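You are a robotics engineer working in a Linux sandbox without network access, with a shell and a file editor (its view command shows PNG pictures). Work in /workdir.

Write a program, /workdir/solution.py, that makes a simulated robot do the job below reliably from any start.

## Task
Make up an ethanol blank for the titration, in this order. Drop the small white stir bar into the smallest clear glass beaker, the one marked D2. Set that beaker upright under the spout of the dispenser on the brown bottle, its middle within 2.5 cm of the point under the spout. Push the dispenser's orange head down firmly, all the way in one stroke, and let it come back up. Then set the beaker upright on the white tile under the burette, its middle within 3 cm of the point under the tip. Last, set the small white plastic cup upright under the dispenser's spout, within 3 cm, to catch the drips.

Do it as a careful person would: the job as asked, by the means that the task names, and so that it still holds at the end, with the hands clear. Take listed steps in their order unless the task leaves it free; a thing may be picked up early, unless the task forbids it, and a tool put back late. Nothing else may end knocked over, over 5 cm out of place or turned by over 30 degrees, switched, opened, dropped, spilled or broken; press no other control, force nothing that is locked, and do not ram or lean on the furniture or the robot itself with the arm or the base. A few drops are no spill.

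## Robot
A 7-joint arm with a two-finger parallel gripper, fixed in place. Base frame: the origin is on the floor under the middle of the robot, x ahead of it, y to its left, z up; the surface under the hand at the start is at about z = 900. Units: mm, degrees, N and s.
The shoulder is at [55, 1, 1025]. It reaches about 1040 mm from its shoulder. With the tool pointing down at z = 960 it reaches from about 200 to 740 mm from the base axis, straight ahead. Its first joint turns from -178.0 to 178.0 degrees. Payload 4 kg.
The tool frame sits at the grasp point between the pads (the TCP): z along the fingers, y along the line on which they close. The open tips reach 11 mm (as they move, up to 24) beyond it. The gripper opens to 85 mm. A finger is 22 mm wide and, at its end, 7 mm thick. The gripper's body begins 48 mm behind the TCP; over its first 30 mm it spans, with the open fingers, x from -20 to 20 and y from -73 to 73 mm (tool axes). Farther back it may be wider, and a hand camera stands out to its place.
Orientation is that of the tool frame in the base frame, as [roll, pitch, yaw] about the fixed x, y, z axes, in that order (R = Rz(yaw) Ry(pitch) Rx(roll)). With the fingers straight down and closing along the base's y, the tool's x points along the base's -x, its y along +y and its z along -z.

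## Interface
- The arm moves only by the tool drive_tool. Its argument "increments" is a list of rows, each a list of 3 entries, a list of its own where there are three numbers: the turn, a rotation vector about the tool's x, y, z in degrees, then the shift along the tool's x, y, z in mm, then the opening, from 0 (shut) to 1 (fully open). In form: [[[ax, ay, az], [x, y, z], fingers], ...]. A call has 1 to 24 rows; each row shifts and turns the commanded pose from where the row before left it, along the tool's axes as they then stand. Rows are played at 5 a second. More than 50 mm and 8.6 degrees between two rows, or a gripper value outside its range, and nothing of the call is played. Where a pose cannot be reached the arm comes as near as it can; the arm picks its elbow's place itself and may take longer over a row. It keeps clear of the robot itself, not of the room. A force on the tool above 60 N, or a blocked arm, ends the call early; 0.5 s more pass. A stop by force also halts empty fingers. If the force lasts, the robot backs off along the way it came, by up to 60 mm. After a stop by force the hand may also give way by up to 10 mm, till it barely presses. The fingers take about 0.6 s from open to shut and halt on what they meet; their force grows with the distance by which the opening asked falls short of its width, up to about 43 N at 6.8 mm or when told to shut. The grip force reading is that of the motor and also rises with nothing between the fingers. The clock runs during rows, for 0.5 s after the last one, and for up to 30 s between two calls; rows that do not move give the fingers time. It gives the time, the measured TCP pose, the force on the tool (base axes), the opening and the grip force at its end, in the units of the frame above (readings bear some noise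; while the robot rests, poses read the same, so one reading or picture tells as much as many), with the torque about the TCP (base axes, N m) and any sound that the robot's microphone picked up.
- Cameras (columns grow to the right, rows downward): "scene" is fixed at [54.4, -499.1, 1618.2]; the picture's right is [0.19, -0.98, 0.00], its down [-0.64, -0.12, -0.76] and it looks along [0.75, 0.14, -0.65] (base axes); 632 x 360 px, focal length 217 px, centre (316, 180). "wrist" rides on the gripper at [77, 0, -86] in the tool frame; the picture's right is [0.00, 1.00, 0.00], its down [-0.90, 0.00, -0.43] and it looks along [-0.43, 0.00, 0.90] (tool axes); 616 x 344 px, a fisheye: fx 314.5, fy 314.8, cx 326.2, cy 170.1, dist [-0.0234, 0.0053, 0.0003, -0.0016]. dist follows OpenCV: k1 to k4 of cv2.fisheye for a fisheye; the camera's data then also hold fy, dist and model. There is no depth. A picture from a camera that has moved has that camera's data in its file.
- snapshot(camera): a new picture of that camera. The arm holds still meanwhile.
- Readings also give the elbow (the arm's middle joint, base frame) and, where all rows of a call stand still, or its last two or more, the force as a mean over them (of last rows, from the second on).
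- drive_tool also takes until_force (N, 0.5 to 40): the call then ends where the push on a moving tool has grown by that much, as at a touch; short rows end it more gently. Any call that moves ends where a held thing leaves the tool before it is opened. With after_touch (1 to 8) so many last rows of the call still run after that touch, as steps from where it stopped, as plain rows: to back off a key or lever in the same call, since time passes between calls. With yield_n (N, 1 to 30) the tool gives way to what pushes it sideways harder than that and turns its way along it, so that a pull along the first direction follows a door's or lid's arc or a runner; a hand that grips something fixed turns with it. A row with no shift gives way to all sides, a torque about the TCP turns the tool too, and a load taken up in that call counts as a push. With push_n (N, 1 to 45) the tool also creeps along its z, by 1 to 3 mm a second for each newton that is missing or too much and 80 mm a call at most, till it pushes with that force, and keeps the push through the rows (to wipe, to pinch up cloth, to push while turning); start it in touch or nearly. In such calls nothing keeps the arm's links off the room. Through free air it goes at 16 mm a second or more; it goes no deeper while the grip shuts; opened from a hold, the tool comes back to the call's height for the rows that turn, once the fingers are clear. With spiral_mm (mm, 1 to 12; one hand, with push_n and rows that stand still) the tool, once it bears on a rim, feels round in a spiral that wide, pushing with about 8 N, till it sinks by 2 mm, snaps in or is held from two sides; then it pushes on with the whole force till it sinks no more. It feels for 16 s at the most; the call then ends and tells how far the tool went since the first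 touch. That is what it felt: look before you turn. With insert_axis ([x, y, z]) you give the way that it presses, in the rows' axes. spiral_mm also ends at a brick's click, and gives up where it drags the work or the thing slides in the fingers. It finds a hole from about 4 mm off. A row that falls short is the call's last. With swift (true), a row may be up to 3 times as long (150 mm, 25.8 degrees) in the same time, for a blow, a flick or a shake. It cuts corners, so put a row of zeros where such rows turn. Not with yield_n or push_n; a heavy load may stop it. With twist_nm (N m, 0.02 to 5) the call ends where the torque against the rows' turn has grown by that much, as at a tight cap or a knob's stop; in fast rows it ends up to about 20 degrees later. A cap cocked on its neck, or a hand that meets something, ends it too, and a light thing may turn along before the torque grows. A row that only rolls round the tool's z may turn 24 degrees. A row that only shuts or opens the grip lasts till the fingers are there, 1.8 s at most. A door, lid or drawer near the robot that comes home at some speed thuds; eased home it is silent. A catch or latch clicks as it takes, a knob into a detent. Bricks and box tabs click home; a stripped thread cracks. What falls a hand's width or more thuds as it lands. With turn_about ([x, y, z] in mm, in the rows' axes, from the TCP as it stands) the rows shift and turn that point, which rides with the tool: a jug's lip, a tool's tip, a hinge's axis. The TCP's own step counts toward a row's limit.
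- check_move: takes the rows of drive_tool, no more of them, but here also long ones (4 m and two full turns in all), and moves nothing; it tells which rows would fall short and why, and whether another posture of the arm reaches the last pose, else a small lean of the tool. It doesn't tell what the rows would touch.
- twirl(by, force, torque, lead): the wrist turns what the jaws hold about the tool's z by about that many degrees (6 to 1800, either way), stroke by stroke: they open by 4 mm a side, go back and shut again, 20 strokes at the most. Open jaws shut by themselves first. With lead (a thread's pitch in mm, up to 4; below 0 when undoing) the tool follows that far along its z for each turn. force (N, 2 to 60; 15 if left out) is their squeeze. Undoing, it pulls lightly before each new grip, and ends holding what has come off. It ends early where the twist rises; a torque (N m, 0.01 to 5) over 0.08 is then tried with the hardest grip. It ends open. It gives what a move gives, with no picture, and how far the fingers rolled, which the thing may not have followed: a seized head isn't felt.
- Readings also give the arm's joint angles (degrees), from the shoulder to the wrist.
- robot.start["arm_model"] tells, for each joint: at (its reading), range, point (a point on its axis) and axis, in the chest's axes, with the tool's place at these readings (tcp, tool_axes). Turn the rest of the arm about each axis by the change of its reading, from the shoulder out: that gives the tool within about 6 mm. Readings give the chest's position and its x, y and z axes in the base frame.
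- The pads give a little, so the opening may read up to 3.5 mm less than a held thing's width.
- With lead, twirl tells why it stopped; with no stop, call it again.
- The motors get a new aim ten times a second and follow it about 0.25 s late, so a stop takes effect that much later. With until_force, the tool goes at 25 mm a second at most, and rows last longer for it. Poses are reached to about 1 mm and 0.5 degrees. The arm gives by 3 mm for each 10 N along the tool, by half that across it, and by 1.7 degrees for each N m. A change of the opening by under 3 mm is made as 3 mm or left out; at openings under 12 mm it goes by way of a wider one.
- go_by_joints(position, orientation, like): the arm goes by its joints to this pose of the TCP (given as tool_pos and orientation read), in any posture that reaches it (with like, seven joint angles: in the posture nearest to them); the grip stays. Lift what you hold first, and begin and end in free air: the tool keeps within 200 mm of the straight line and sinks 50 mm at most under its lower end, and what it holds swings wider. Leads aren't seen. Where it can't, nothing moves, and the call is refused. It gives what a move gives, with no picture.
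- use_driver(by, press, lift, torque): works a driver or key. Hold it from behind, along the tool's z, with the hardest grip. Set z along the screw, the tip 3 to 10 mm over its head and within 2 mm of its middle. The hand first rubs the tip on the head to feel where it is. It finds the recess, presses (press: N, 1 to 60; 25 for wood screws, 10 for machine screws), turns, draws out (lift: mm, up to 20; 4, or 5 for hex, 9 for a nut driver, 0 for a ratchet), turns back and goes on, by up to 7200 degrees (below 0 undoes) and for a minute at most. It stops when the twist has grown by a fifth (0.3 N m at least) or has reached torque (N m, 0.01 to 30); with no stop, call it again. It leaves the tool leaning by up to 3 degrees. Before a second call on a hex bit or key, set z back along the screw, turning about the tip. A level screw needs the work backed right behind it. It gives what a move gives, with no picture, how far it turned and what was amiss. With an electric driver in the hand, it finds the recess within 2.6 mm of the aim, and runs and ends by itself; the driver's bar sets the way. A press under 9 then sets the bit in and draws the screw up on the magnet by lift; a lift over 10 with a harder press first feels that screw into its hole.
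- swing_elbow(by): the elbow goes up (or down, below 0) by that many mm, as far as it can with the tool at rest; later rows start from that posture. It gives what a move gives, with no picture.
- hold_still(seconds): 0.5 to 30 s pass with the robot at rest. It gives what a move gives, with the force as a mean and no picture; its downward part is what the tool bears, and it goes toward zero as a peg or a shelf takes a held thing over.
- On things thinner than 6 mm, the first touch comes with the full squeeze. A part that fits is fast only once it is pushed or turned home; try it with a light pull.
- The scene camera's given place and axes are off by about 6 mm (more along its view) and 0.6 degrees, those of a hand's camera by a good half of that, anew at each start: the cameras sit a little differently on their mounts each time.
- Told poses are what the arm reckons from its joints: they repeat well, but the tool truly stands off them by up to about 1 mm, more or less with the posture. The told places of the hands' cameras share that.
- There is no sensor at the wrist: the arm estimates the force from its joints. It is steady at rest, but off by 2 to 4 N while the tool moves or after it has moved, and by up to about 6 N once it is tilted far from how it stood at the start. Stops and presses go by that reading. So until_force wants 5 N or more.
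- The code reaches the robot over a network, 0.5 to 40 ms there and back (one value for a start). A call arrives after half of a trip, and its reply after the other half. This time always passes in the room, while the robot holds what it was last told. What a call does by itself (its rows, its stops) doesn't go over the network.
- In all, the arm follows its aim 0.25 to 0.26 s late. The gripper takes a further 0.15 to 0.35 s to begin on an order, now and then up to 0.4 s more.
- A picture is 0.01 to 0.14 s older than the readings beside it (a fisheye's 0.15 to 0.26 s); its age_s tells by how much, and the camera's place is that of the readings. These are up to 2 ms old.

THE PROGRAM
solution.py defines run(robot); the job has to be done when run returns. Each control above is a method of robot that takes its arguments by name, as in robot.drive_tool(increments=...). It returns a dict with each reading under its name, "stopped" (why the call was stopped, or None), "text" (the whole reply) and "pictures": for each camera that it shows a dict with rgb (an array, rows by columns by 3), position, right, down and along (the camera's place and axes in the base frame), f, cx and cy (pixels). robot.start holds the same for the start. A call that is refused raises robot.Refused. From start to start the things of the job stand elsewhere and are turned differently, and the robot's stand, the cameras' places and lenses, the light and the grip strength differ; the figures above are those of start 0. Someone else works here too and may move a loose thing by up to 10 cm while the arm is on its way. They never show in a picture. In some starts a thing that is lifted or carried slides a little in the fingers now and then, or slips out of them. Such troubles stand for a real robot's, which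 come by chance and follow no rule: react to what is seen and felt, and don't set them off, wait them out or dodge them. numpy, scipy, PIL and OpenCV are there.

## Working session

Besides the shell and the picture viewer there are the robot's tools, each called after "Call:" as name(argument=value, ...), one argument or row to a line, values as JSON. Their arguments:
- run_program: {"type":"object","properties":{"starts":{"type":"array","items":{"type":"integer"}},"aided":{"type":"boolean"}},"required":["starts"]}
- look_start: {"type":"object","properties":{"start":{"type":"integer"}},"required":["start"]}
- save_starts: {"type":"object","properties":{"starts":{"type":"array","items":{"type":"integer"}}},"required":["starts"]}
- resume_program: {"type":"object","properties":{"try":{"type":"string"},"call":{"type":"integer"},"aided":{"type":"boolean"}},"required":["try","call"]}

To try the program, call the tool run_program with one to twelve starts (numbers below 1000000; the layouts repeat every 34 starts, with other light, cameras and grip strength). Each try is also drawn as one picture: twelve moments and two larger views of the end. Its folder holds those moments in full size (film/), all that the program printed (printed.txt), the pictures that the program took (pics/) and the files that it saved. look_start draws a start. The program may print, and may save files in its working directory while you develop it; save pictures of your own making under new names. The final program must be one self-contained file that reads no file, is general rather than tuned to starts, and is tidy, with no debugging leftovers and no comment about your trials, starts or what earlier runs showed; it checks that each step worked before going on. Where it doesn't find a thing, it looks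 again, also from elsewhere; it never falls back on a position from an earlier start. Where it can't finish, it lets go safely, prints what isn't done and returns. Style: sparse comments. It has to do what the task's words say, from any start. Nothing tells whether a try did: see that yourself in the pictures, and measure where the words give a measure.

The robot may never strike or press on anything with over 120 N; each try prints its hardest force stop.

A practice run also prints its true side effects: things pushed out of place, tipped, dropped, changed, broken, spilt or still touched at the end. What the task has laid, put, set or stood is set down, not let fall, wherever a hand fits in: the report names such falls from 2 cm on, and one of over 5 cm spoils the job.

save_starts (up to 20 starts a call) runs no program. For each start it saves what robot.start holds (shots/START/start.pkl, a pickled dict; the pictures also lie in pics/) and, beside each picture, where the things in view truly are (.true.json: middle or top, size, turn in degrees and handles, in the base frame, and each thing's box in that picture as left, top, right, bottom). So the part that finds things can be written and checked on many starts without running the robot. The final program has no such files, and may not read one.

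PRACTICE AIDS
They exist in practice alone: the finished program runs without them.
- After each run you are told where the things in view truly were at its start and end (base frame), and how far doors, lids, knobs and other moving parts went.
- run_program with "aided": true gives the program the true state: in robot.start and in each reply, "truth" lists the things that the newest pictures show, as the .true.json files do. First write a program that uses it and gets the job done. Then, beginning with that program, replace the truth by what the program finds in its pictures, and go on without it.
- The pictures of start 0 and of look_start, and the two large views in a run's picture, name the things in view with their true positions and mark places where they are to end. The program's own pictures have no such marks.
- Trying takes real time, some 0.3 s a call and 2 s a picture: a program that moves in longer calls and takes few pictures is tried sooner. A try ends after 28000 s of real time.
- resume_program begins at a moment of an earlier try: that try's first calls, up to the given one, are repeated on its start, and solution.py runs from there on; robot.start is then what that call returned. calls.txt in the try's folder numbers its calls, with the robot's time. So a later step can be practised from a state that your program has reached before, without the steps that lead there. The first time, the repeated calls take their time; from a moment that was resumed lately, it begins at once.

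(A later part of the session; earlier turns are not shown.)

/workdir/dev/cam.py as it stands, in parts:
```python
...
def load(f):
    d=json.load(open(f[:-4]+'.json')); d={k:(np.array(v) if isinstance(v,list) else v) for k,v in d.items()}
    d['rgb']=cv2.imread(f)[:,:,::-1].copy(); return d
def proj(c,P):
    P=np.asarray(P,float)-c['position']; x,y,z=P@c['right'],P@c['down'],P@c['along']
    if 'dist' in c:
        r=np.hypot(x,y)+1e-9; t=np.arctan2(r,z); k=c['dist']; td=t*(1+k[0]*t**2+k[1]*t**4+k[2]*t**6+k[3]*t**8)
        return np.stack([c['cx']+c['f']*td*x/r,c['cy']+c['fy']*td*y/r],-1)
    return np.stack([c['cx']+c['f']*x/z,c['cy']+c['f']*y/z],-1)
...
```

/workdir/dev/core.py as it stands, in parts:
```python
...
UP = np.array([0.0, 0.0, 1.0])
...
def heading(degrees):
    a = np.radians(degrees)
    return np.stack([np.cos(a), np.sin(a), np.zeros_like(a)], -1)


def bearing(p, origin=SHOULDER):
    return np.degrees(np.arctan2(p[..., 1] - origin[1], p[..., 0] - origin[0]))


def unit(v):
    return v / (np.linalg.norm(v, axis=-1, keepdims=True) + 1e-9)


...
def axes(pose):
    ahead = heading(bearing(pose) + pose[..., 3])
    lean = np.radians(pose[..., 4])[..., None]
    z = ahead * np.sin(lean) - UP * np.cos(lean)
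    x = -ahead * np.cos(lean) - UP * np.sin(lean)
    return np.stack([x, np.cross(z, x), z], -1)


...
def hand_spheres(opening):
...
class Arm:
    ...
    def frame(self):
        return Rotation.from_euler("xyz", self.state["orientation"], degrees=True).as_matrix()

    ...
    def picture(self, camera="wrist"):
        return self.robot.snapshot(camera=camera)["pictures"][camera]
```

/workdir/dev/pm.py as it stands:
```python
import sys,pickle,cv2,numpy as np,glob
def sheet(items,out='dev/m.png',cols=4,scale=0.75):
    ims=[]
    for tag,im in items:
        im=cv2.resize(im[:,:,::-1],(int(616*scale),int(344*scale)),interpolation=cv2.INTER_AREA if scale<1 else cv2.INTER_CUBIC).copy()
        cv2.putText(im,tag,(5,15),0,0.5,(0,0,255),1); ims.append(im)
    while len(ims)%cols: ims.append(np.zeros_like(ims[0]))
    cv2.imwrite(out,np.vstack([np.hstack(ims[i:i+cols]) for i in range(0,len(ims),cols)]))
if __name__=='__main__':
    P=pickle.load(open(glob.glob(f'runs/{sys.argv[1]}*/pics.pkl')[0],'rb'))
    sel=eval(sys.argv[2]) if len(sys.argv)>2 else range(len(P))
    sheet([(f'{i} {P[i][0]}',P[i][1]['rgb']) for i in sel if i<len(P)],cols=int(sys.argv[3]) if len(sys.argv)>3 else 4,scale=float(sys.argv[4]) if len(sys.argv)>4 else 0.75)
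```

```bash
cd /workdir; python3 - <<'E'
import pickle,cv2,numpy as np,glob
ims=[]
for s in (23,29,21,5):
    P=pickle.load(open(f'runs/010_start{s}/pics.pkl','rb'))
    c=P[0][1]; print(s,c['position'],c['along'],c['f'])
    ims.append(c['rgb'][:,:,::-1])
cv2.imwrite('dev/m.png',np.vstack([np.hstack(ims[:2]),np.hstack(ims[2:])]))
E
```

```text
23 [ 221.7 -646.  1458.1] [ 0.2858  0.6898 -0.6651] 248.8
29 [  54.   496.8 1459.3] [ 0.6854 -0.554  -0.4727] 288.1
21 [  49.9 -645.1 1458.7] [-0.0153  0.8346 -0.5507] 286.2
5 [ 397.3  496.5 1618.1] [-0.4618 -0.5902 -0.6621] 223.0
```

View /workdir/dev/m.png

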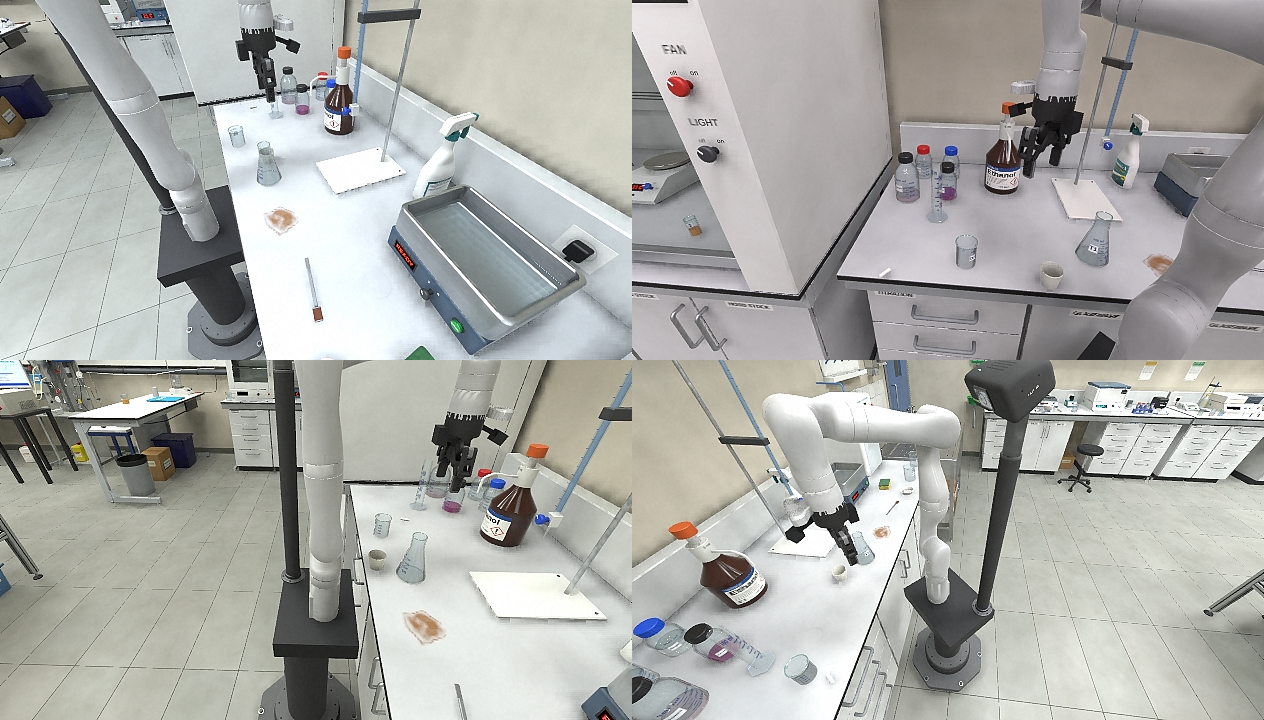

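```bash
cd /workdir; python3 - <<'E'
import pickle,cv2,numpy as np,sys
sys.path.insert(0,'dev'); from cam import *
C={s:pickle.load(open(f'runs/010_start{s}/pics.pkl','rb'))[0][1] for s in (23,21,5)}
for c in C.values():
    for k in('position','right','down','along'): c[k]=np.array(c[k],float)
obs={21:(291,218),5:(352,248),23:(167,212)}
A=np.zeros((3,3));b=np.zeros(3)
for s,uv in obs.items():
    d=ray(C[s],uv);M=np.eye(3)-np.outer(d,d);A+=M;b+=M@C[s]['position']
p=np.linalg.solve(A,b);print(p)
for z in (900,1100,1300,1400,1450,1500,1550,1600): print(z,proj(C[5],[p[0],p[1],z]),proj(C[21],[p[0],p[1],z]))
for uv in((274,281),(358,283),(351,210),(289,210)): print(hit(C[21],uv,p[2]-10))
print(np.linalg.norm(C[21]['position']-[p[0],p[1],1200]))
E
```

```text
[-62.66654094 167.32708233 736.61996061]
900 [356.30363325 225.20297009] [287.68965889 185.1845013 ]
1100 [363.42225845 188.60623912] [284.13549791 131.37546348]
1300 [373.59496306 136.30853793] [279.56081921  62.11606284]
1400 [380.51458047 100.73490267] [276.74280814  19.4521359 ]
1450 [384.63774424  79.53778794] [275.16378091  -4.45391015]
1500 [389.3239178   55.44624947] [273.45240504 -30.36367894]
1550 [394.696868    27.82400395] [271.59131317 -58.54010747]
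1600 [400.91950718  -4.16647811] [269.55996027 -89.29424201]
[-87.3386493  -92.87143209 726.61996061]
[166.06964961 -95.34574233 726.61996061]
[173.81817694 248.64040303 726.61996061]
[-74.63269481 244.09284257 726.61996061]
860.0201626977399
```

```bash
cd /workdir; python3 dev/pm.py 010_start23 "[1,2,3,4,5,6,7,8]" 3 0.9
```

```text
(no output)
```

View /workdir/dev/m.png

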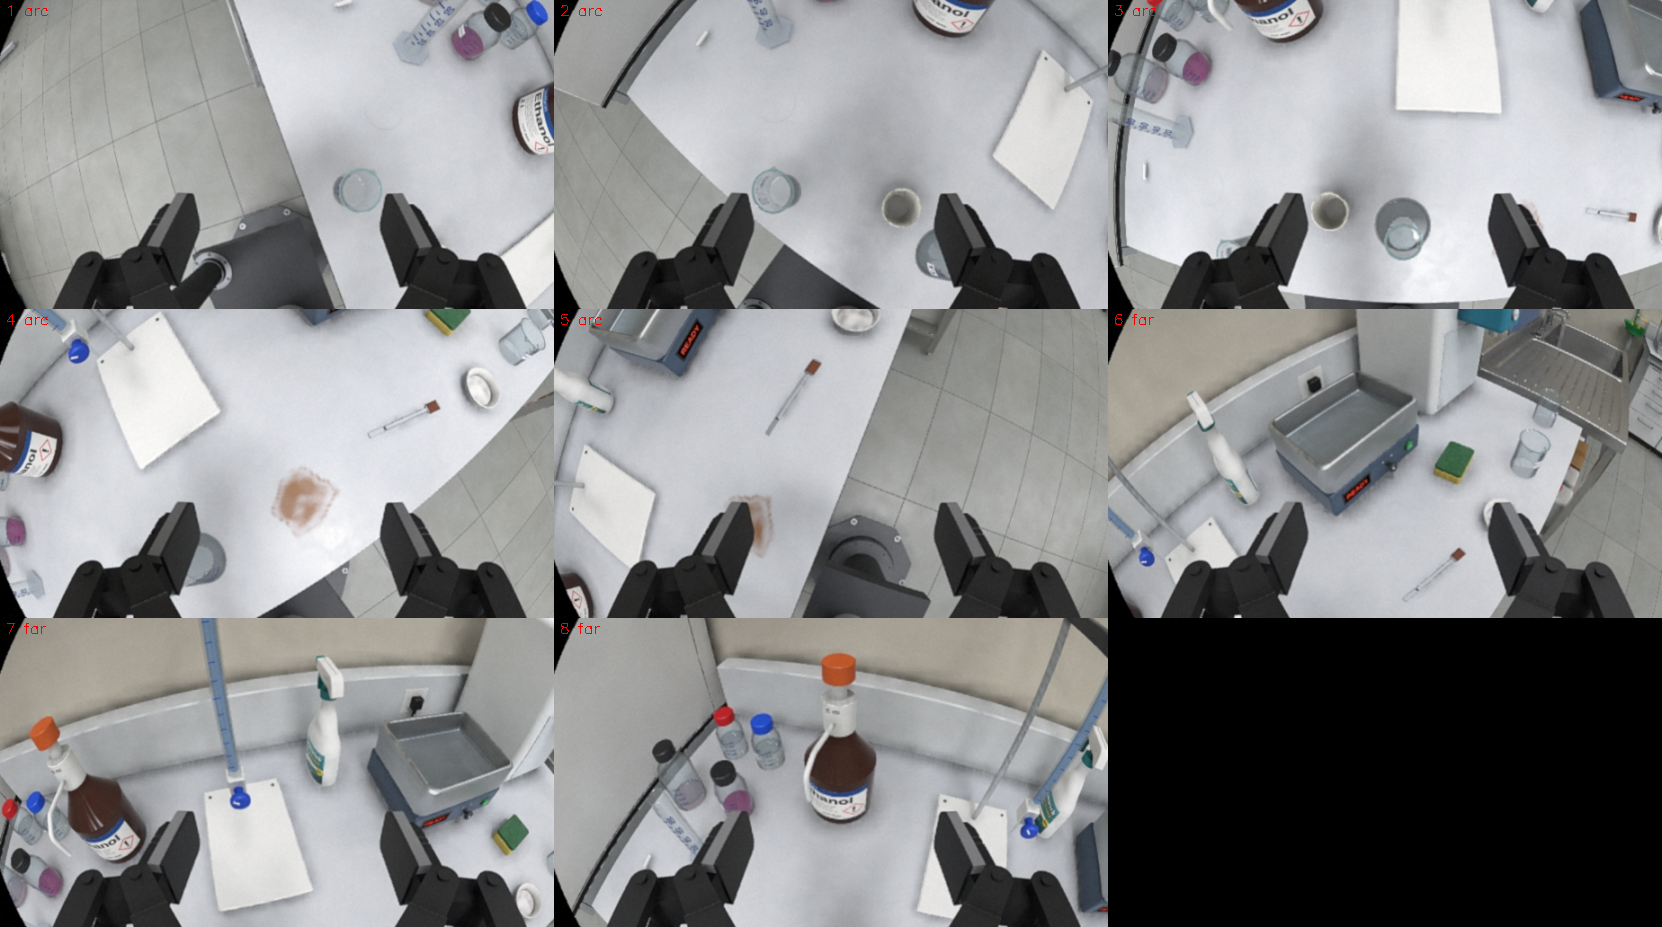

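```bash
cd /workdir; python3 - <<'E'
import pickle,sys
sys.path.insert(0,'dev'); from pm import sheet
it=[]
for s in (21,26,31,5,28,29,6,10,32,18,24,23):
    P=pickle.load(open(f'runs/010_start{s}/pics.pkl','rb'))
    it.append((str(s),P[3 if s not in(21,26,31,23) else 2][1]['rgb']))
sheet(it,cols=3,scale=0.9)
E
```

```text
(no output)
```

View /workdir/dev/m.png

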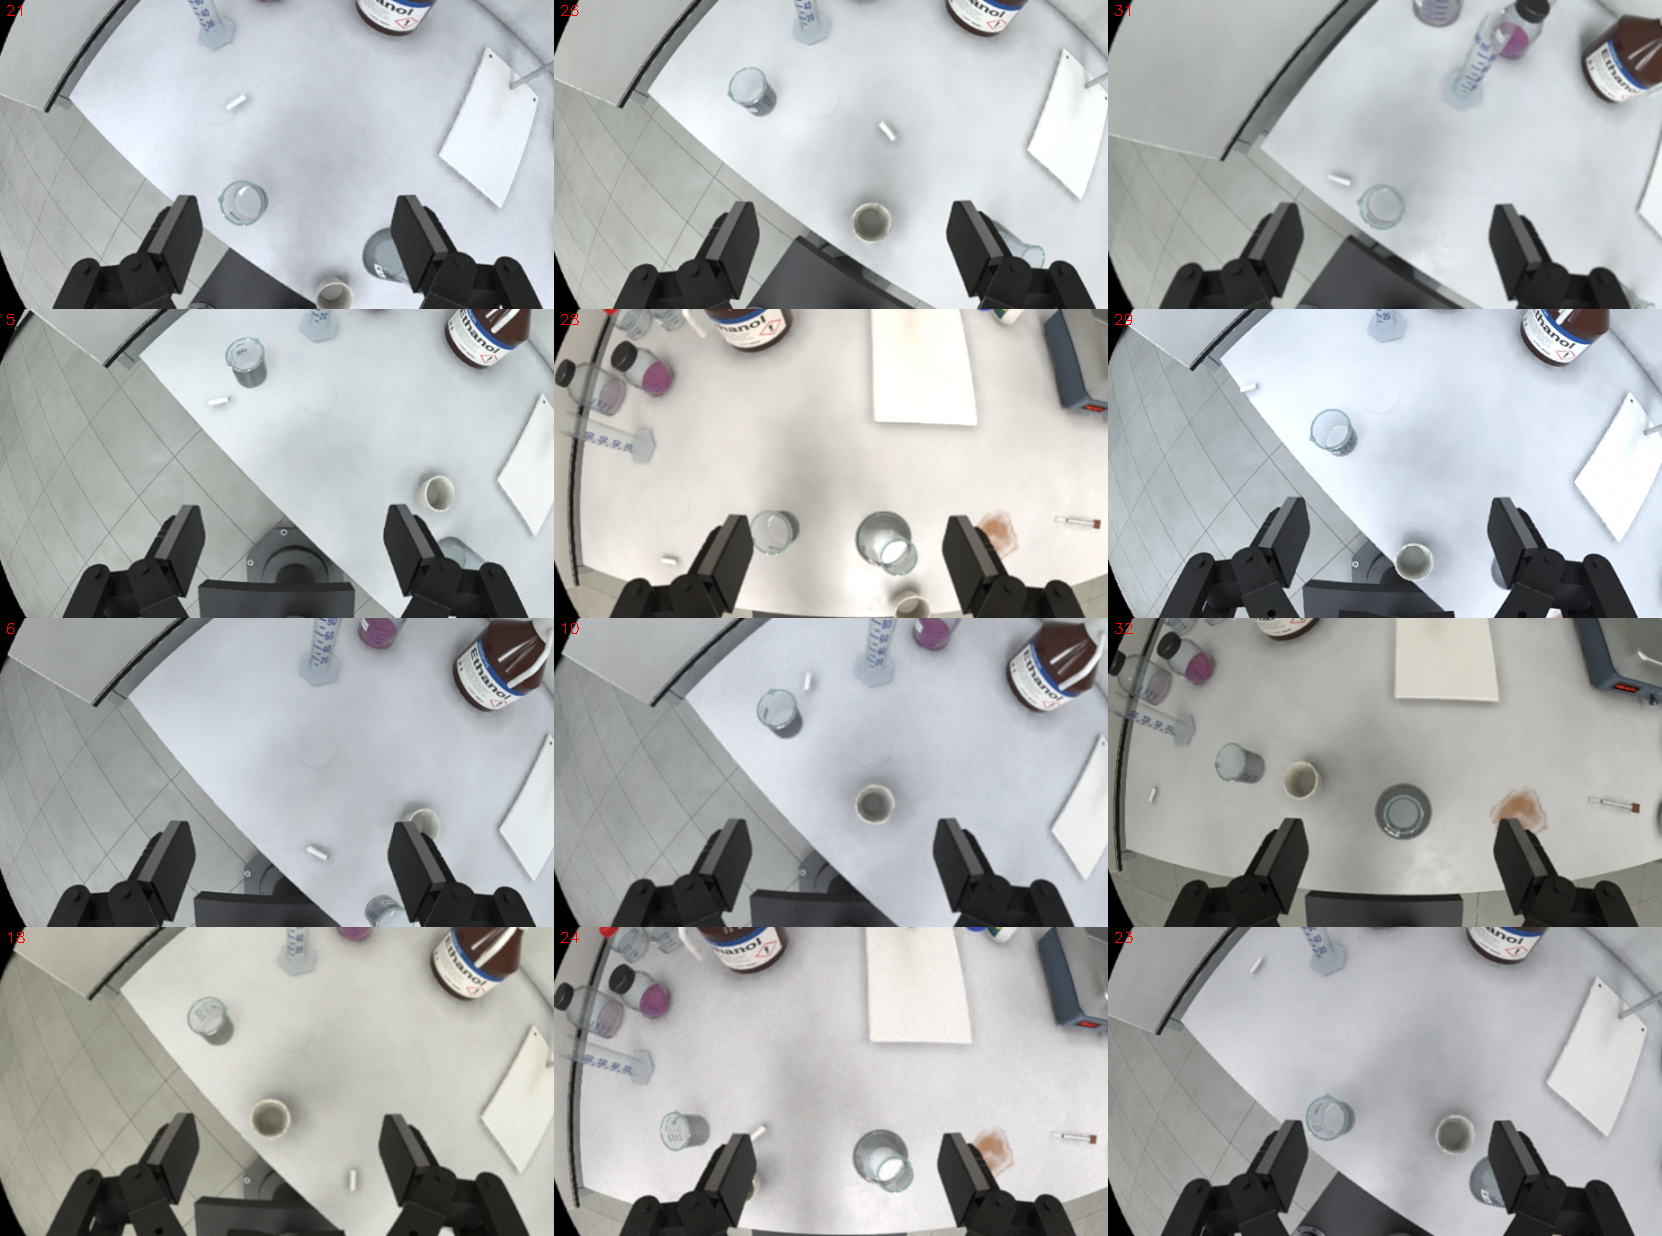

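```bash
cd /workdir; python3 - <<'E'
import pickle,numpy as np
P=pickle.load(open('runs/010_start23/pics.pkl','rb'))
for i,p in enumerate(P): print(i,p[0],np.round(p[3]),p[5],end=' | ')
print({k:(v if k!='rgb' else v.shape) for k,v in P[3][1].items()})
for t in P[8][2]: print(t)
E
ls runs/009_start1/ ; python3 dev/pm.py 010_start5 "range(9,36)" 5 0.55
```

```text
0 scene [ 340.    0. 1200.] 85.1 | 1 arc [ 160.  273. 1209.] 85.1 | 2 arc [ 298.  166. 1209.] 85.1 | 3 arc [ 350.    0. 1211.] 85.1 | 4 arc [ 296. -166. 1211.] 85.1 | 5 arc [ 159. -272. 1210.] 85.1 | 6 far [ 285. -268. 1290.] 85.1 | 7 far [ 398.  -91. 1290.] 85.1 | 8 far [ 389.  120. 1290.] 85.1 | 9 bar high [ 366.  561. 1063.] 85.1 | 10 bar low [366. 561. 996.] 30.4 | 11 bar grip [368. 561. 926.] 9.7 | 12 bar held [ 366.  561. 1016.] 9.7 | 13 over beaker [ 248.  251. 1038.] 9.7 | 14 at rim [ 249.  252. 1001.] 9.7 | 15 bar in [ 248.  251. 1060.] 85.1 | 16 pre beaker [184. 252. 998.] 85.1 | 17 grip beaker [186. 252. 997.] 44.4 | 18 carried beaker [544. 222. 970.] 44.4 | 19 set beaker [543. 221. 942.] 84.7 | 20 post beaker [489. 252. 994.] 84.7 | 21 over spot [ 416.  219. 1099.] 84.7 | 22 head [ 616.  197. 1292.] 0.0 | 23 head near [ 672.  217. 1267.] 0.0 | 24 pressed [ 670.  217. 1220.] 0.0 | 25 head up [ 675.  217. 1253.] 0.0 | 26 pre beaker [527. 163. 998.] 85.1 | 27 grip beaker [574. 201. 947.] 52.4 | 28 carried beaker [566. -70. 982.] 52.4 | 29 set beaker [568. -70. 959.] 85.1 | 30 post beaker [ 507.  -81. 1010.] 85.1 | 31 over tile [ 440.  -70. 1100.] 85.1 | 32 cup high [ 329.  102. 1099.] 85.1 | 33 pre sample cup [310. 158. 988.] 85.1 | 34 grip sample cup [329. 103. 932.] 50.4 | 35 carried sample cup [543. 223. 955.] 50.4 | 36 set sample cup [544. 222. 931.] 85.1 | 37 post sample cup [500. 257. 988.] 85.1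 | 38 end [ 414.  220. 1099.] 85.1 | {'position': array([3.6650e+02, 3.0000e-01, 1.3245e+03]), 'right': array([ 5.6e-03, -1.0e+00, -4.0e-04]), 'down': array([-0.9912, -0.0055, -0.1325]), 'along': array([ 0.1325,  0.0011, -0.9912]), 'f': 314.5, 'cx': 326.2, 'cy': 170.1, 'fy': 314.8, 'dist': array([-0.0234,  0.0053,  0.0003, -0.0016]), 'model': 'fisheye', 'age_s': 0.26, 'rgb': (344, 616, 3)}
{'name': 'stir bar', 'centre': [367.0, 561.0, 905.0], 'size': [35.0, 10.0, 10.0], 'yaw': 6.0, 'tilt': 0, 'foot_top_z': [900.0, 910.0]}
{'name': 'beaker', 'centre': [248.0, 252.0, 936.0], 'size': [56.0, 53.0, 72.0], 'yaw': -146.0, 'tilt': 0, 'foot_top_z': [900.0, 972.0]}
{'name': 'dispenser filling spot', 'top': [545.0, 220.0, 900.0], 'size': [80.0, 80.0], 'yaw': -90.0}
{'name': 'dispenser piston', 'centre': [680.0, 220.0, 1207.0], 'handles': [[680.0, 220.0, 1222.0]], 'moves': 'slides', 'axis': [0.0, 0.0, -1.0], 'now': -0.0, 'shut_open': [0.0, 25.0]}
{'name': 'burette tile', 'top': [570.0, -70.0, 912.0], 'size': [100.0, 100.0], 'yaw': -90.0}
{'name': 'sample cup', 'centre': [330.0, 102.0, 923.0], 'size': [54.0, 51.0, 45.0], 'yaw': 134.0, 'tilt': 0, 'foot_top_z': [900.0, 945.0]}
{'name': 'burette stopcock', 'centre': [543.0, -70.0, 1137.0], 'handles': [[540.0, -70.0, 1137.0]], 'moves': 'turns', 'axis': [1.0, 0.0, 0.0], 'pivot': [558.0, -70.0, 1137.0], 'now': -0.0, 'shut_open': [0.0, 90.0]}
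{'name': 'conical flask', 'centre': [310.0, 0.0, 970.0], 'size': [84.0, 84.0, 140.0], 'yaw': -90.0, 'tilt': 0, 'foot_top_z': [900.0, 1040.0]}
{'name': 'bottle-top dispenser', 'centre': [644.0, 220.0, 1030.0], 'size': [128.0, 199.0, 260.0], 'yaw': -90.0, 'tilt': 0, 'foot_top_z': [900.0, 1160.0]}
{'name': 'bottle cap', 'centre': [580.0, 420.0, 1021.0], 'size': [49.0, 52.0, 24.0], 'yaw': -90.0, 'tilt': 0, 'foot_top_z': [1009.0, 1033.0]}
calls.txt
film
film.png
log.txt
pics
pics.pkl
printed.txt
solution.py
```

View /workdir/dev/m.png

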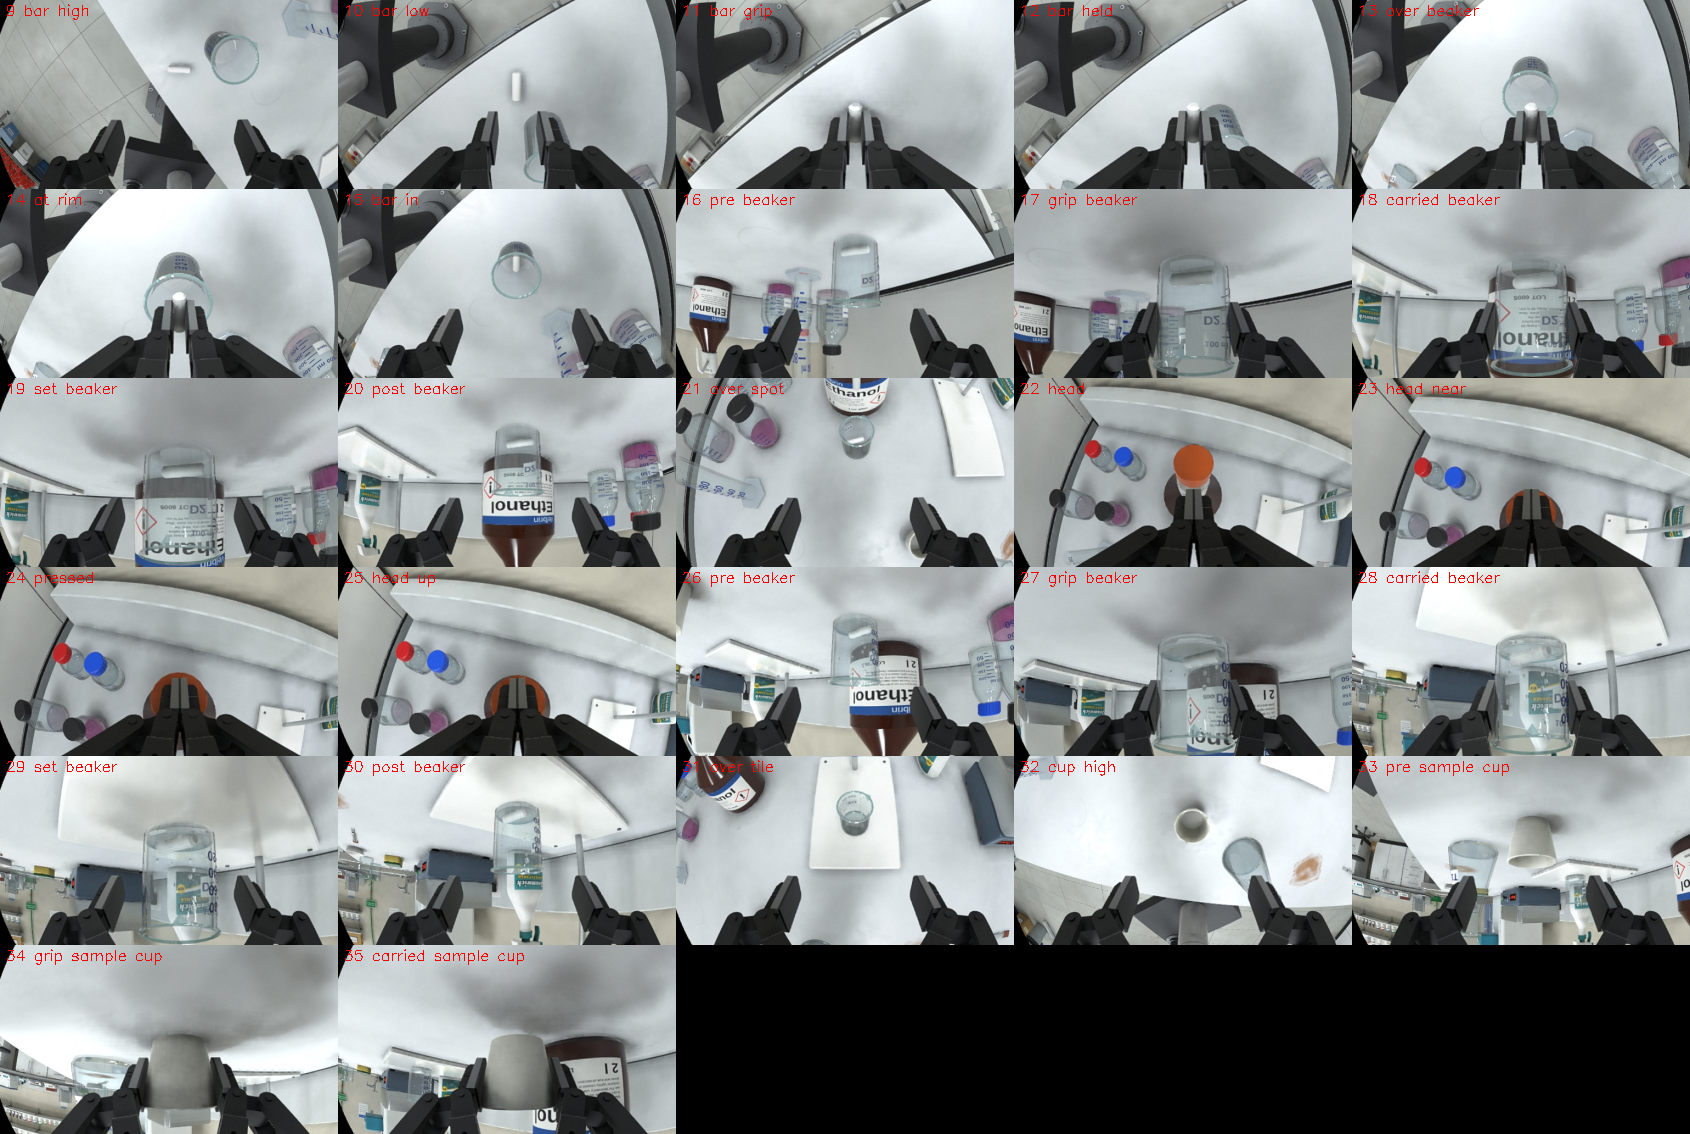

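```bash
cd /workdir; cat > dev/vis.py <<'E'


# ---------------------------------------------------------------- pictures

def blur(image, sigma):
    return cv2.GaussianBlur(image, (0, 0), sigma)


def disc(radius):
    return cv2.getStructuringElement(cv2.MORPH_ELLIPSE, (2 * radius + 1, 2 * radius + 1))


def grow(mask, radius):
    return cv2.dilate(mask.astype(np.uint8), disc(radius)) > 0


def shrink(mask, radius):
    return cv2.erode(mask.astype(np.uint8), disc(radius)) > 0


class View:
    """A picture with its camera, balanced so that the bench is white, and its edges."""

    def __init__(self, picture, fingers=()):
        self.eye = np.array(picture["position"], np.float32)
        self.axes = np.array([picture[key] for key in ("right", "down", "along")], np.float32)
        self.focal = np.array([picture["f"], picture.get("fy", picture["f"])], np.float32)
        self.centre = np.array([picture["cx"], picture["cy"]], np.float32)
        self.dist = [float(k) for k in picture["dist"]] if "dist" in picture else None
        rgb = np.asarray(picture["rgb"], np.float32)
        grey = rgb.mean(2)
        plain = (np.ptp(rgb, axis=2) < 0.2 * grey) & (grey > 60) & (rgb.max(2) < 252)
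        white = np.median(rgb[plain & (grey >= np.percentile(grey[plain], 60))], axis=0)
        red, green, blue = np.moveaxis(np.log(blur(rgb, 0.8) / white + 0.15), 2, 0)
        self.light = (red + green + blue) / 3
        self.teal = blur((green + blue) / 2 - red, 0.8)
        self.yellow = blur((red + green) / 2 - blue, 0.8)
        self.orange = np.minimum(red - green - 0.25, green - blue - 0.08)
        self.blue = np.minimum(blue - green, green - red)

        hand = np.zeros(grey.shape, np.uint8)
        for *point, radius in fingers:
            size = radius * self.focal[0] / np.linalg.norm(point - self.eye)
            cv2.circle(hand, np.round(self.project(np.array(point))).astype(int), int(1.3 * size + 12), 1, -1)
        hand = shrink(grow((hand > 0) & (self.light < -0.55), 9), 9)
        rows, columns = np.indices(grey.shape)
        lens = np.hypot(columns - self.centre[0], rows - self.centre[1]) < (325 if self.dist else 1e4)
        self.valid = lens & ~grow(hand, 4)

        dx, dy = (cv2.Sobel(np.dstack([self.light, self.teal, self.yellow]), cv2.CV_32F, *order) / 8
                  for order in ((1, 0), (0, 1)))
        along = (dx * dx - dy * dy).sum(2) + 2j * (dx * dy).sum(2)
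        self.slope = np.sqrt(np.abs(along))
        self.noise = max(float(np.median(self.slope[self.valid & (self.light > -0.2)])), 0.002)
        normal = 2000 * np.sqrt(along)
        thin = cv2.Canny(normal.real.astype(np.int16), normal.imag.astype(np.int16),
                         4000 * self.noise, 6000 * self.noise, L2gradient=True) > 0
        field = along / (self.slope ** 2 + (3 * self.noise) ** 2) * (thin & self.valid)
        field = np.dstack([field.real, field.imag]).astype(np.float32)
        self.edges = {}
        for sigma in (1.2, 3.0):
            smooth = blur(field, sigma) * sigma * 2.5
            self.edges[sigma] = smooth / np.maximum(np.linalg.norm(smooth, axis=2, keepdims=True), 1)

    def project(self, points):
        x, y, z = np.moveaxis((np.asarray(points, np.float32) - self.eye) @ self.axes.T, -1, 0)
        if self.dist is None:
            scale = 1 / np.maximum(z, 1e-3)
        else:
            radius = np.sqrt(x * x + y * y) + 1e-6
            angle = np.minimum(np.arctan2(radius, z), 1.4)
            square = angle * angle
            k1, k2, k3, k4 = self.dist
            scale = angle * (1 + square * (k1 + square * (k2 + square * (k3 + square * k4)))) / radius
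        return np.stack([x * scale, y * scale], -1) * self.focal + self.centre

    def ray(self, pixel):
        x, y = (np.asarray(pixel) - self.centre) / self.focal
        if self.dist is not None:
            x, y = cv2.fisheye.undistortPoints(np.array([[[x, y]]], float), np.eye(3), np.array(self.dist))[0, 0]
        return unit(np.array([x, y, 1]) @ self.axes)

    @staticmethod
    def read(image, pixels):
        """The image's values at the pixels; zero outside it."""
        flat = np.clip(pixels, -9, 9999).astype(np.float32).reshape(-1, 2)
        padded = np.concatenate([flat, np.zeros((-len(flat) % 1024, 2), np.float32)]).reshape(-1, 1024, 2)
        values = cv2.remap(image.astype(np.float32, copy=False), padded, None, cv2.INTER_LINEAR)
        return values.reshape(-1, *image.shape[2:])[:len(flat)].reshape(pixels.shape[:-1] + image.shape[2:])

    def at(self, image, points):
        return self.read(image, self.project(points))

    def traces(self, points, tangents, sigma):
        """How well edges run along the tangents at the points, and where that can be seen."""
        pixels = self.project(points)
        u, v = np.moveaxis(self.project(points + tangents) - pixels, -1, 0)
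        field = self.read(self.edges[sigma], pixels)
        match = (field[..., 0] * (v * v - u * u) - field[..., 1] * 2 * u * v) / (u * u + v * v + 1e-9)
        return match, self.read(self.valid, pixels), pixels


# ---------------------------------------------------------------- vessels

@dataclass(frozen=True)
class Vessel:
    name: str
    foot: float
    rim: float
    height: float
    glass: bool


BEAKER = Vessel("beaker", 26.0, 26.5, 72, True)
CUP = Vessel("cup", 19.5, 25.0, 45, False)


def outline(vessel, eyes):
    """Points, tangents and weights of rim, foot and sides, as seen from eyes in the vessel's frame."""
    taper = (vessel.rim - vessel.foot) / vessel.height
    limit = (vessel.foot + taper * eyes[:, 2]) / (np.hypot(eyes[:, 0], eyes[:, 1]) + 1e-6)
    towards, edge = bearing(eyes, (0, 0))[:, None], np.degrees(np.arccos(np.clip(limit, -1, 1)))[:, None]
    ring, rise = np.arange(-172.5, 180, 15), np.linspace(0.15, 0.85, 6)
    angles = towards + np.concatenate([np.tile(ring, (len(eyes), 2)), edge.repeat(6, 1), -edge.repeat(6, 1)], 1)
    heights = vessel.height * np.concatenate([np.ones(24), np.zeros(24), rise, rise])[:, None]
    out = heading(angles)
    points = out * (vessel.foot + taper * heights) + UP * heights
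    tangents = np.concatenate([np.cross(UP, out[:, :48]), UP + taper * out[:, 48:]], 1)
    front = np.abs(ring) < edge
    open_top = eyes[:, 2:] > vessel.height
    foot = np.where(front, 0.8, 0.25 if vessel.glass else 0)
    sides = np.clip(1.3 - 1.5 * limit, 0, 1.2)[:, None].repeat(12, 1)
    return points, tangents, np.concatenate([np.where(front | open_top, 1, 0.25 * vessel.glass), foot, sides], 1)
E
cat > dev/data.py <<'E'
import pickle,glob,numpy as np,cv2,sys
from dataclasses import dataclass,replace
exec(open('dev/core.py').read()); exec(open('dev/vis.py').read())
def fingers(pos,ori,opening):
    R=Rotation.from_euler('xyz',ori,degrees=True).as_matrix(); s=hand_spheres(opening)[:34]
    return np.column_stack([np.array(pos)+s[:,:3]@R.T,s[:,3]])
def runs(pat='runs/010*'):
    for f in sorted(glob.glob(pat+'/pics.pkl')):
        yield f.split('/')[1],pickle.load(open(f,'rb'))
def view(p):
    v=View(p[1],fingers(*p[3:6]) if 'dist' in p[1] else ()); v.rgb=p[1]['rgb']; v.tag=p[0]; v.T={t['name']:t for t in p[2] or []}; return v
def truth(P):
    T={}
    for p in P:
        for t in p[2] or []: T.setdefault(t['name'],t)
    return T
E
cat > dev/v1.py <<'E'
exec(open('dev/data.py').read())
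from pm import sheet
import time
name,P=next(runs('runs/010_start28'))
it=[]
for i in (3,10,12,16,18,33):
    t=time.time(); v=view(P[i]); print(time.time()-t,v.noise)
    e=np.linalg.norm(v.edges[1.2],axis=2)
    im=v.rgb.copy(); im[~v.valid]=im[~v.valid]//2+np.array([0,0,100],np.uint8)
    for n,V in(('beaker',BEAKER),('sample cup',CUP)):
        if n in v.T:
            c=np.array(v.T[n]['centre'])-UP*V.height/2
            p,tg,w=outline(V,(v.eye-c)[None])
            for q,ww in zip(v.project(p[0]+c),w[0]):
                if ww>0: cv2.circle(im,np.round(q).astype(int),1,(255,0,0),-1)
    it+= [(v.tag,im),('edges',np.dstack([e*255]*3).astype(np.uint8))]
sheet(it,cols=4,scale=0.72)
E
python3 dev/v1.py
```

```text
0.08832979202270508 0.0025296653620898724
0.07910466194152832 0.002199783455580473
0.06777405738830566 0.002150318119674921
0.06708550453186035 0.0033511808142066
0.06737136840820312 0.003056237706914544
0.06928253173828125 0.004766612313687801
```

View /workdir/dev/m.png

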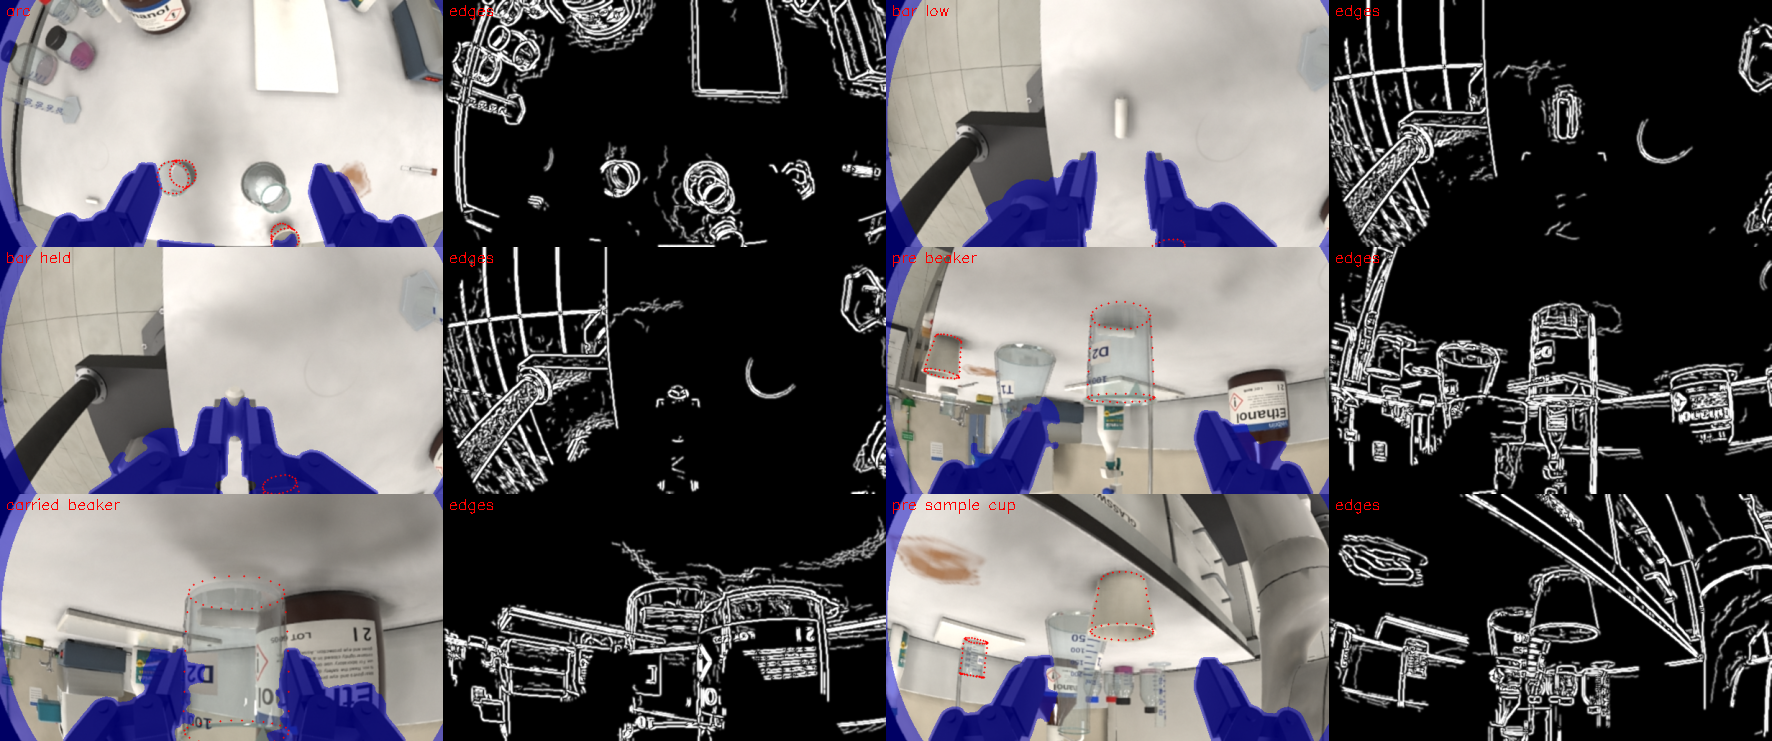

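```bash
cd /workdir; sed -i 's/(self.light < -0.55), 9), 9)/(self.light < -0.45), 9), 9)/; s/~grow(hand, 4)/~grow(hand, 5)/' dev/vis.py; cat > dev/v2.py <<'E'
exec(open('dev/data.py').read())
# fit shape parameters on close views
import itertools
def sc(v,V,places,sigma=1.2):
    p,tg,w=outline(V,v.eye-places)
    m,ok,px=v.traces(p+places[:,None],tg,sigma)
    return (m*ok*w),(ok*w)
g=np.stack(np.meshgrid(np.arange(-7,7.1,0.7),np.arange(-7,7.1,0.7),[-3,-1.5,0,1.5,3]),-1).reshape(-1,3)
Vs={'beaker':[],'sample cup':[]}
for name,P in runs():
    for p in P:
        if p[0] in('over beaker','over spot','over tile','pre beaker') : n='beaker'
        elif p[0] in('cup high','end','pre sample cup'): n='sample cup'
        else: continue
        v=view(p)
        if n in v.T: Vs[n].append(v)
for n,V0,opts in(('beaker',BEAKER,dict(foot=[24,25,26,27],rim=[25.5,26.5,27.5,28.5],height=[69,70.5,72])),('sample cup',CUP,dict(foot=[17,18,19,20,21],rim=[23.5,24.5,25.5,26.5],height=[43,44,45,46]))):
    for k,vals in opts.items():
        out=[]
        for val in vals:
            V=replace(V0,**{k:val}); s=[]
            for v in Vs[n][::2]:
                c=np.array(v.T[n]['centre'])-UP*V0.height/2
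                a,b=sc(v,V,c+g); s.append((a.sum(1)/b.sum(1)).max())
            out.append(round(np.mean(s),3))
        print(n,k,dict(zip(vals,out)))
E
time python3 dev/v2.py
```

```text
beaker foot {24: np.float64(0.615), 25: np.float64(0.637), 26: np.float64(0.651), 27: np.float64(0.635)}
beaker rim {25.5: np.float64(0.633), 26.5: np.float64(0.651), 27.5: np.float64(0.632), 28.5: np.float64(0.61)}
beaker height {69: np.float64(0.653), 70.5: np.float64(0.658), 72: np.float64(0.651)}
sample cup foot {17: np.float64(0.668), 18: np.float64(0.688), 19: np.float64(0.726), 20: np.float64(0.738), 21: np.float64(0.72)}
sample cup rim {23.5: np.float64(0.671), 24.5: np.float64(0.729), 25.5: np.float64(0.742), 26.5: np.float64(0.734)}
sample cup height {43: np.float64(0.715), 44: np.float64(0.734), 45: np.float64(0.737), 46: np.float64(0.72)}
real	0m15.831s
user	0m15.476s
sys	0m1.139s
```

```bash
cd /workdir; sed -i 's/Vessel("beaker", 26.0, 26.5, 72, True)/Vessel("beaker", 26.0, 26.5, 71, True)/; s/Vessel("cup", 19.5, 25.0, 45, False)/Vessel("cup", 19.8, 25.4, 44.5, False)/' dev/vis.py; cat > dev/v3.py <<'E'
exec(open('dev/data.py').read())
def grid(r,step,zs=(0,)):
    a=np.arange(-r,r+0.01,step); return np.stack(np.meshgrid(a,a,zs),-1).reshape(-1,3)
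def parts(v,V,places,sigma):
    p,tg,w=outline(V,v.eye-places)
    m,ok,px=v.traces(p+places[:,None],tg,sigma)
    w=w/w.sum(1,keepdims=True)
    rim=p[:,:24]+places[:,None]
    col=v.teal if V.glass else v.yellow
    ring=v.at(col,rim-(0.5 if V.glass else 2.5)*np.cross(tg[:,:24],UP)); out=v.at(col,rim+6*np.cross(tg[:,:24],UP))
    o=ok[:,:24]
    return (m*ok*w).sum(1),(ok*w).sum(1),(np.clip(ring,-.1,.1)*o).sum(1)/(o.sum(1)+1),(np.clip(ring-out,-.1,.1)*o).sum(1)/(o.sum(1)+1)
for name,P in runs():
    T=truth(P[:9])
    vs=[view(p) for p in P if p[0]=='arc']
    for n,V in(('beaker',BEAKER),('sample cup',CUP)):
        c=np.array(T[n]['centre']);c[2]=900; s=f'{name[4:]:8s}{n[:6]} '
        for v in vs:
            g=c+grid(7,1); e,cov,t,d=parts(v,V,g,1.2); i=e.argmax()
            if cov[i]>0.3: s+=' | e%.2f c%.2f t%.3f d%.3f '%(e[i]/cov[i],cov[i],t[i],d[i])+str((g[i]-c)[:2].astype(int))
        print(s)
E
time python3 dev/v3.py
```

```text
start10 beaker  | e0.68 c1.00 t0.058 d0.021 [-5  5] | e0.69 c1.00 t0.041 d0.026 [1 3] | e0.82 c1.00 t0.040 d0.030 [3 2] | e0.76 c1.00 t0.042 d0.023 [1 4]
start10 sample  | e0.66 c0.41 t0.051 d0.051 [0 2] | e0.82 c1.00 t0.069 d0.066 [1 1] | e0.69 c0.53 t0.046 d0.041 [2 2]
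start18 beaker  | e0.67 c1.00 t0.050 d0.017 [-5  7] | e0.78 c1.00 t0.039 d0.025 [4 6] | e0.75 c1.00 t0.036 d0.029 [7 4] | e0.52 c1.00 t0.032 d0.016 [ 7 -5]
start18 sample  | e0.73 c1.00 t0.071 d0.063 [7 2]
start21 beaker  | e0.67 c0.83 t0.054 d0.055 [1 4] | e0.75 c1.00 t0.048 d0.044 [3 3]
start21 sample  | e0.72 c0.74 t0.065 d0.047 [ 3 -1] | e0.71 c0.79 t0.075 d0.054 [4 0]
start23 beaker  | e0.74 c1.00 t0.051 d0.041 [-2  6] | e0.75 c1.00 t0.054 d0.046 [6 4]
start23 sample  | e0.80 c1.00 t0.066 d0.064 [4 2] | e0.84 c0.85 t0.064 d0.061 [ 7 -1]
start24 beaker  | e0.72 c1.00 t0.039 d0.028 [-1 -1] | e0.77 c1.00 t0.042 d0.034 [-4  2] | e0.74 c1.00 t0.038 d0.027 [-3  3]
start24 sample  | e0.75 c0.41 t0.074 d0.055 [-2 -1] | e0.83 c1.00 t0.075 d0.070 [-1 -1]
start26 beaker  | e0.80 c1.00 t0.038 d0.024 [4 5] | e0.79 c1.00 t0.048 d0.033 [ 0 -3] | e0.74 c1.00 t0.042 d0.027 [-5  1]
start26 sample  | e0.37 c0.33 t0.008 d0.004 [-7  6] | e0.81 c1.00 t0.079 d0.075 [ 1 -7] | e0.79 c0.50 t0.072 d0.051 [-4 -2]
start28 beaker  | e0.74 c1.00 t0.040 d0.029 [ 1 -6] | e0.68 c0.90 t0.051 d0.048 [-1 -2]
start28 sample  | e0.53 c0.52 t0.061 d0.033 [-6 -3] | e0.76 c1.00 t0.073 d0.061 [-5  4] | e0.56 c0.78 t0.057 d0.028 [-5 -7]
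start29 beaker  | e0.77 c0.79 t0.049 d0.019 [-3  5] | e0.82 c1.00 t0.042 d0.028 [2 3] | e0.84 c1.00 t0.049 d0.050 [5 1] | e0.80 c1.00 t0.049 d0.043 [ 4 -4]
start29 sample  | e0.68 c0.43 t0.055 d0.035 [1 5] | e0.86 c1.00 t0.064 d0.068 [5 1] | e0.80 c1.00 t0.056 d0.043 [ 3 -2]
start31 beaker  | e0.74 c1.00 t0.040 d0.035 [-1 -1]
start31 sample  | e0.42 c1.00 t0.042 d0.004 [-7  1] | e0.66 c1.00 t0.062 d0.036 [0 1] | e0.74 c1.00 t0.055 d0.046 [4 2]
start32 beaker  | e0.74 c1.00 t0.040 d0.023 [5 2] | e0.74 c1.00 t0.042 d0.031 [4 2] | e0.72 c1.00 t0.038 d0.028 [ 6 -1] | e0.81 c0.71 t0.035 d0.018 [1 2]
start32 sample  | e0.68 c1.00 t0.068 d0.049 [3 2] | e0.80 c1.00 t0.071 d0.061 [4 0] | e0.76 c1.00 t0.074 d0.062 [ 5 -3] | e0.61 c0.64 t0.058 d0.040 [ 3 -2]
start5  beaker  | e0.67 c0.95 t0.061 d0.019 [-1  4] | e0.77 c1.00 t0.044 d0.025 [ 5 -1] | e0.75 c1.00 t0.046 d0.033 [3 0] | e0.73 c1.00 t0.048 d0.026 [ 0 -2] | e0.67 c0.90 t0.038 d0.011 [-3 -7]
start5  sample  | e0.80 c1.00 t0.061 d0.049 [ 4 -1] | e0.90 c1.00 t0.068 d0.068 [ 3 -1] | e0.75 c1.00 t0.060 d0.048 [-3 -6]
start6  beaker  | e0.77 c0.48 t0.037 d0.014 [-3  0] | e0.80 c1.00 t0.049 d0.039 [1 5] | e0.77 c1.00 t0.047 d0.039 [5 5]
start6  sample  | e0.86 c0.48 t0.058 d0.050 [ 2 -2] | e0.83 c1.00 t0.077 d0.069 [5 2] | e0.73 c0.40 t0.060 d0.054 [7 1]
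real	0m4.282s
user	0m4.337s
sys	0m0.192s
```

```bash
cd /workdir; cat > dev/v4.py <<'E'
exec(open('dev/data.py').read())
rows=[]
for name,P in list(runs())+list(runs('runs/009*')):
    T=truth(P[:10]); c=np.array(T['stir bar']['centre']); row=[]
    for p in P:
        if p[0] in('arc','strip','bar high','bar low','bar in','bar held'):
            v=view(p)
            cc=np.array(v.T['stir bar']['centre']) if 'stir bar' in v.T else None
            if cc is None: continue
            u=v.project(cc); 
            if not(5<u[0]<610 and 5<u[1]<340): continue
            d=np.linalg.norm(cc-v.eye); h=int(32*314/d)
            im=cv2.getRectSubPix(v.rgb,(2*h,2*h),tuple(map(float,u))); row.append(cv2.resize(im,(105,105),interpolation=cv2.INTER_CUBIC))
    row=([np.zeros((105,105,3),np.uint8)]*8+row)[-8:]
    rows.append(np.hstack(row))
if len(rows)%2: rows.append(rows[-1]*0)
h=len(rows)//2
cv2.imwrite('dev/m.png',np.hstack([np.vstack(rows[:h]),np.vstack(rows[h:])])[:,:,::-1])
E
python3 dev/v4.py
```

```text
(no output)
```

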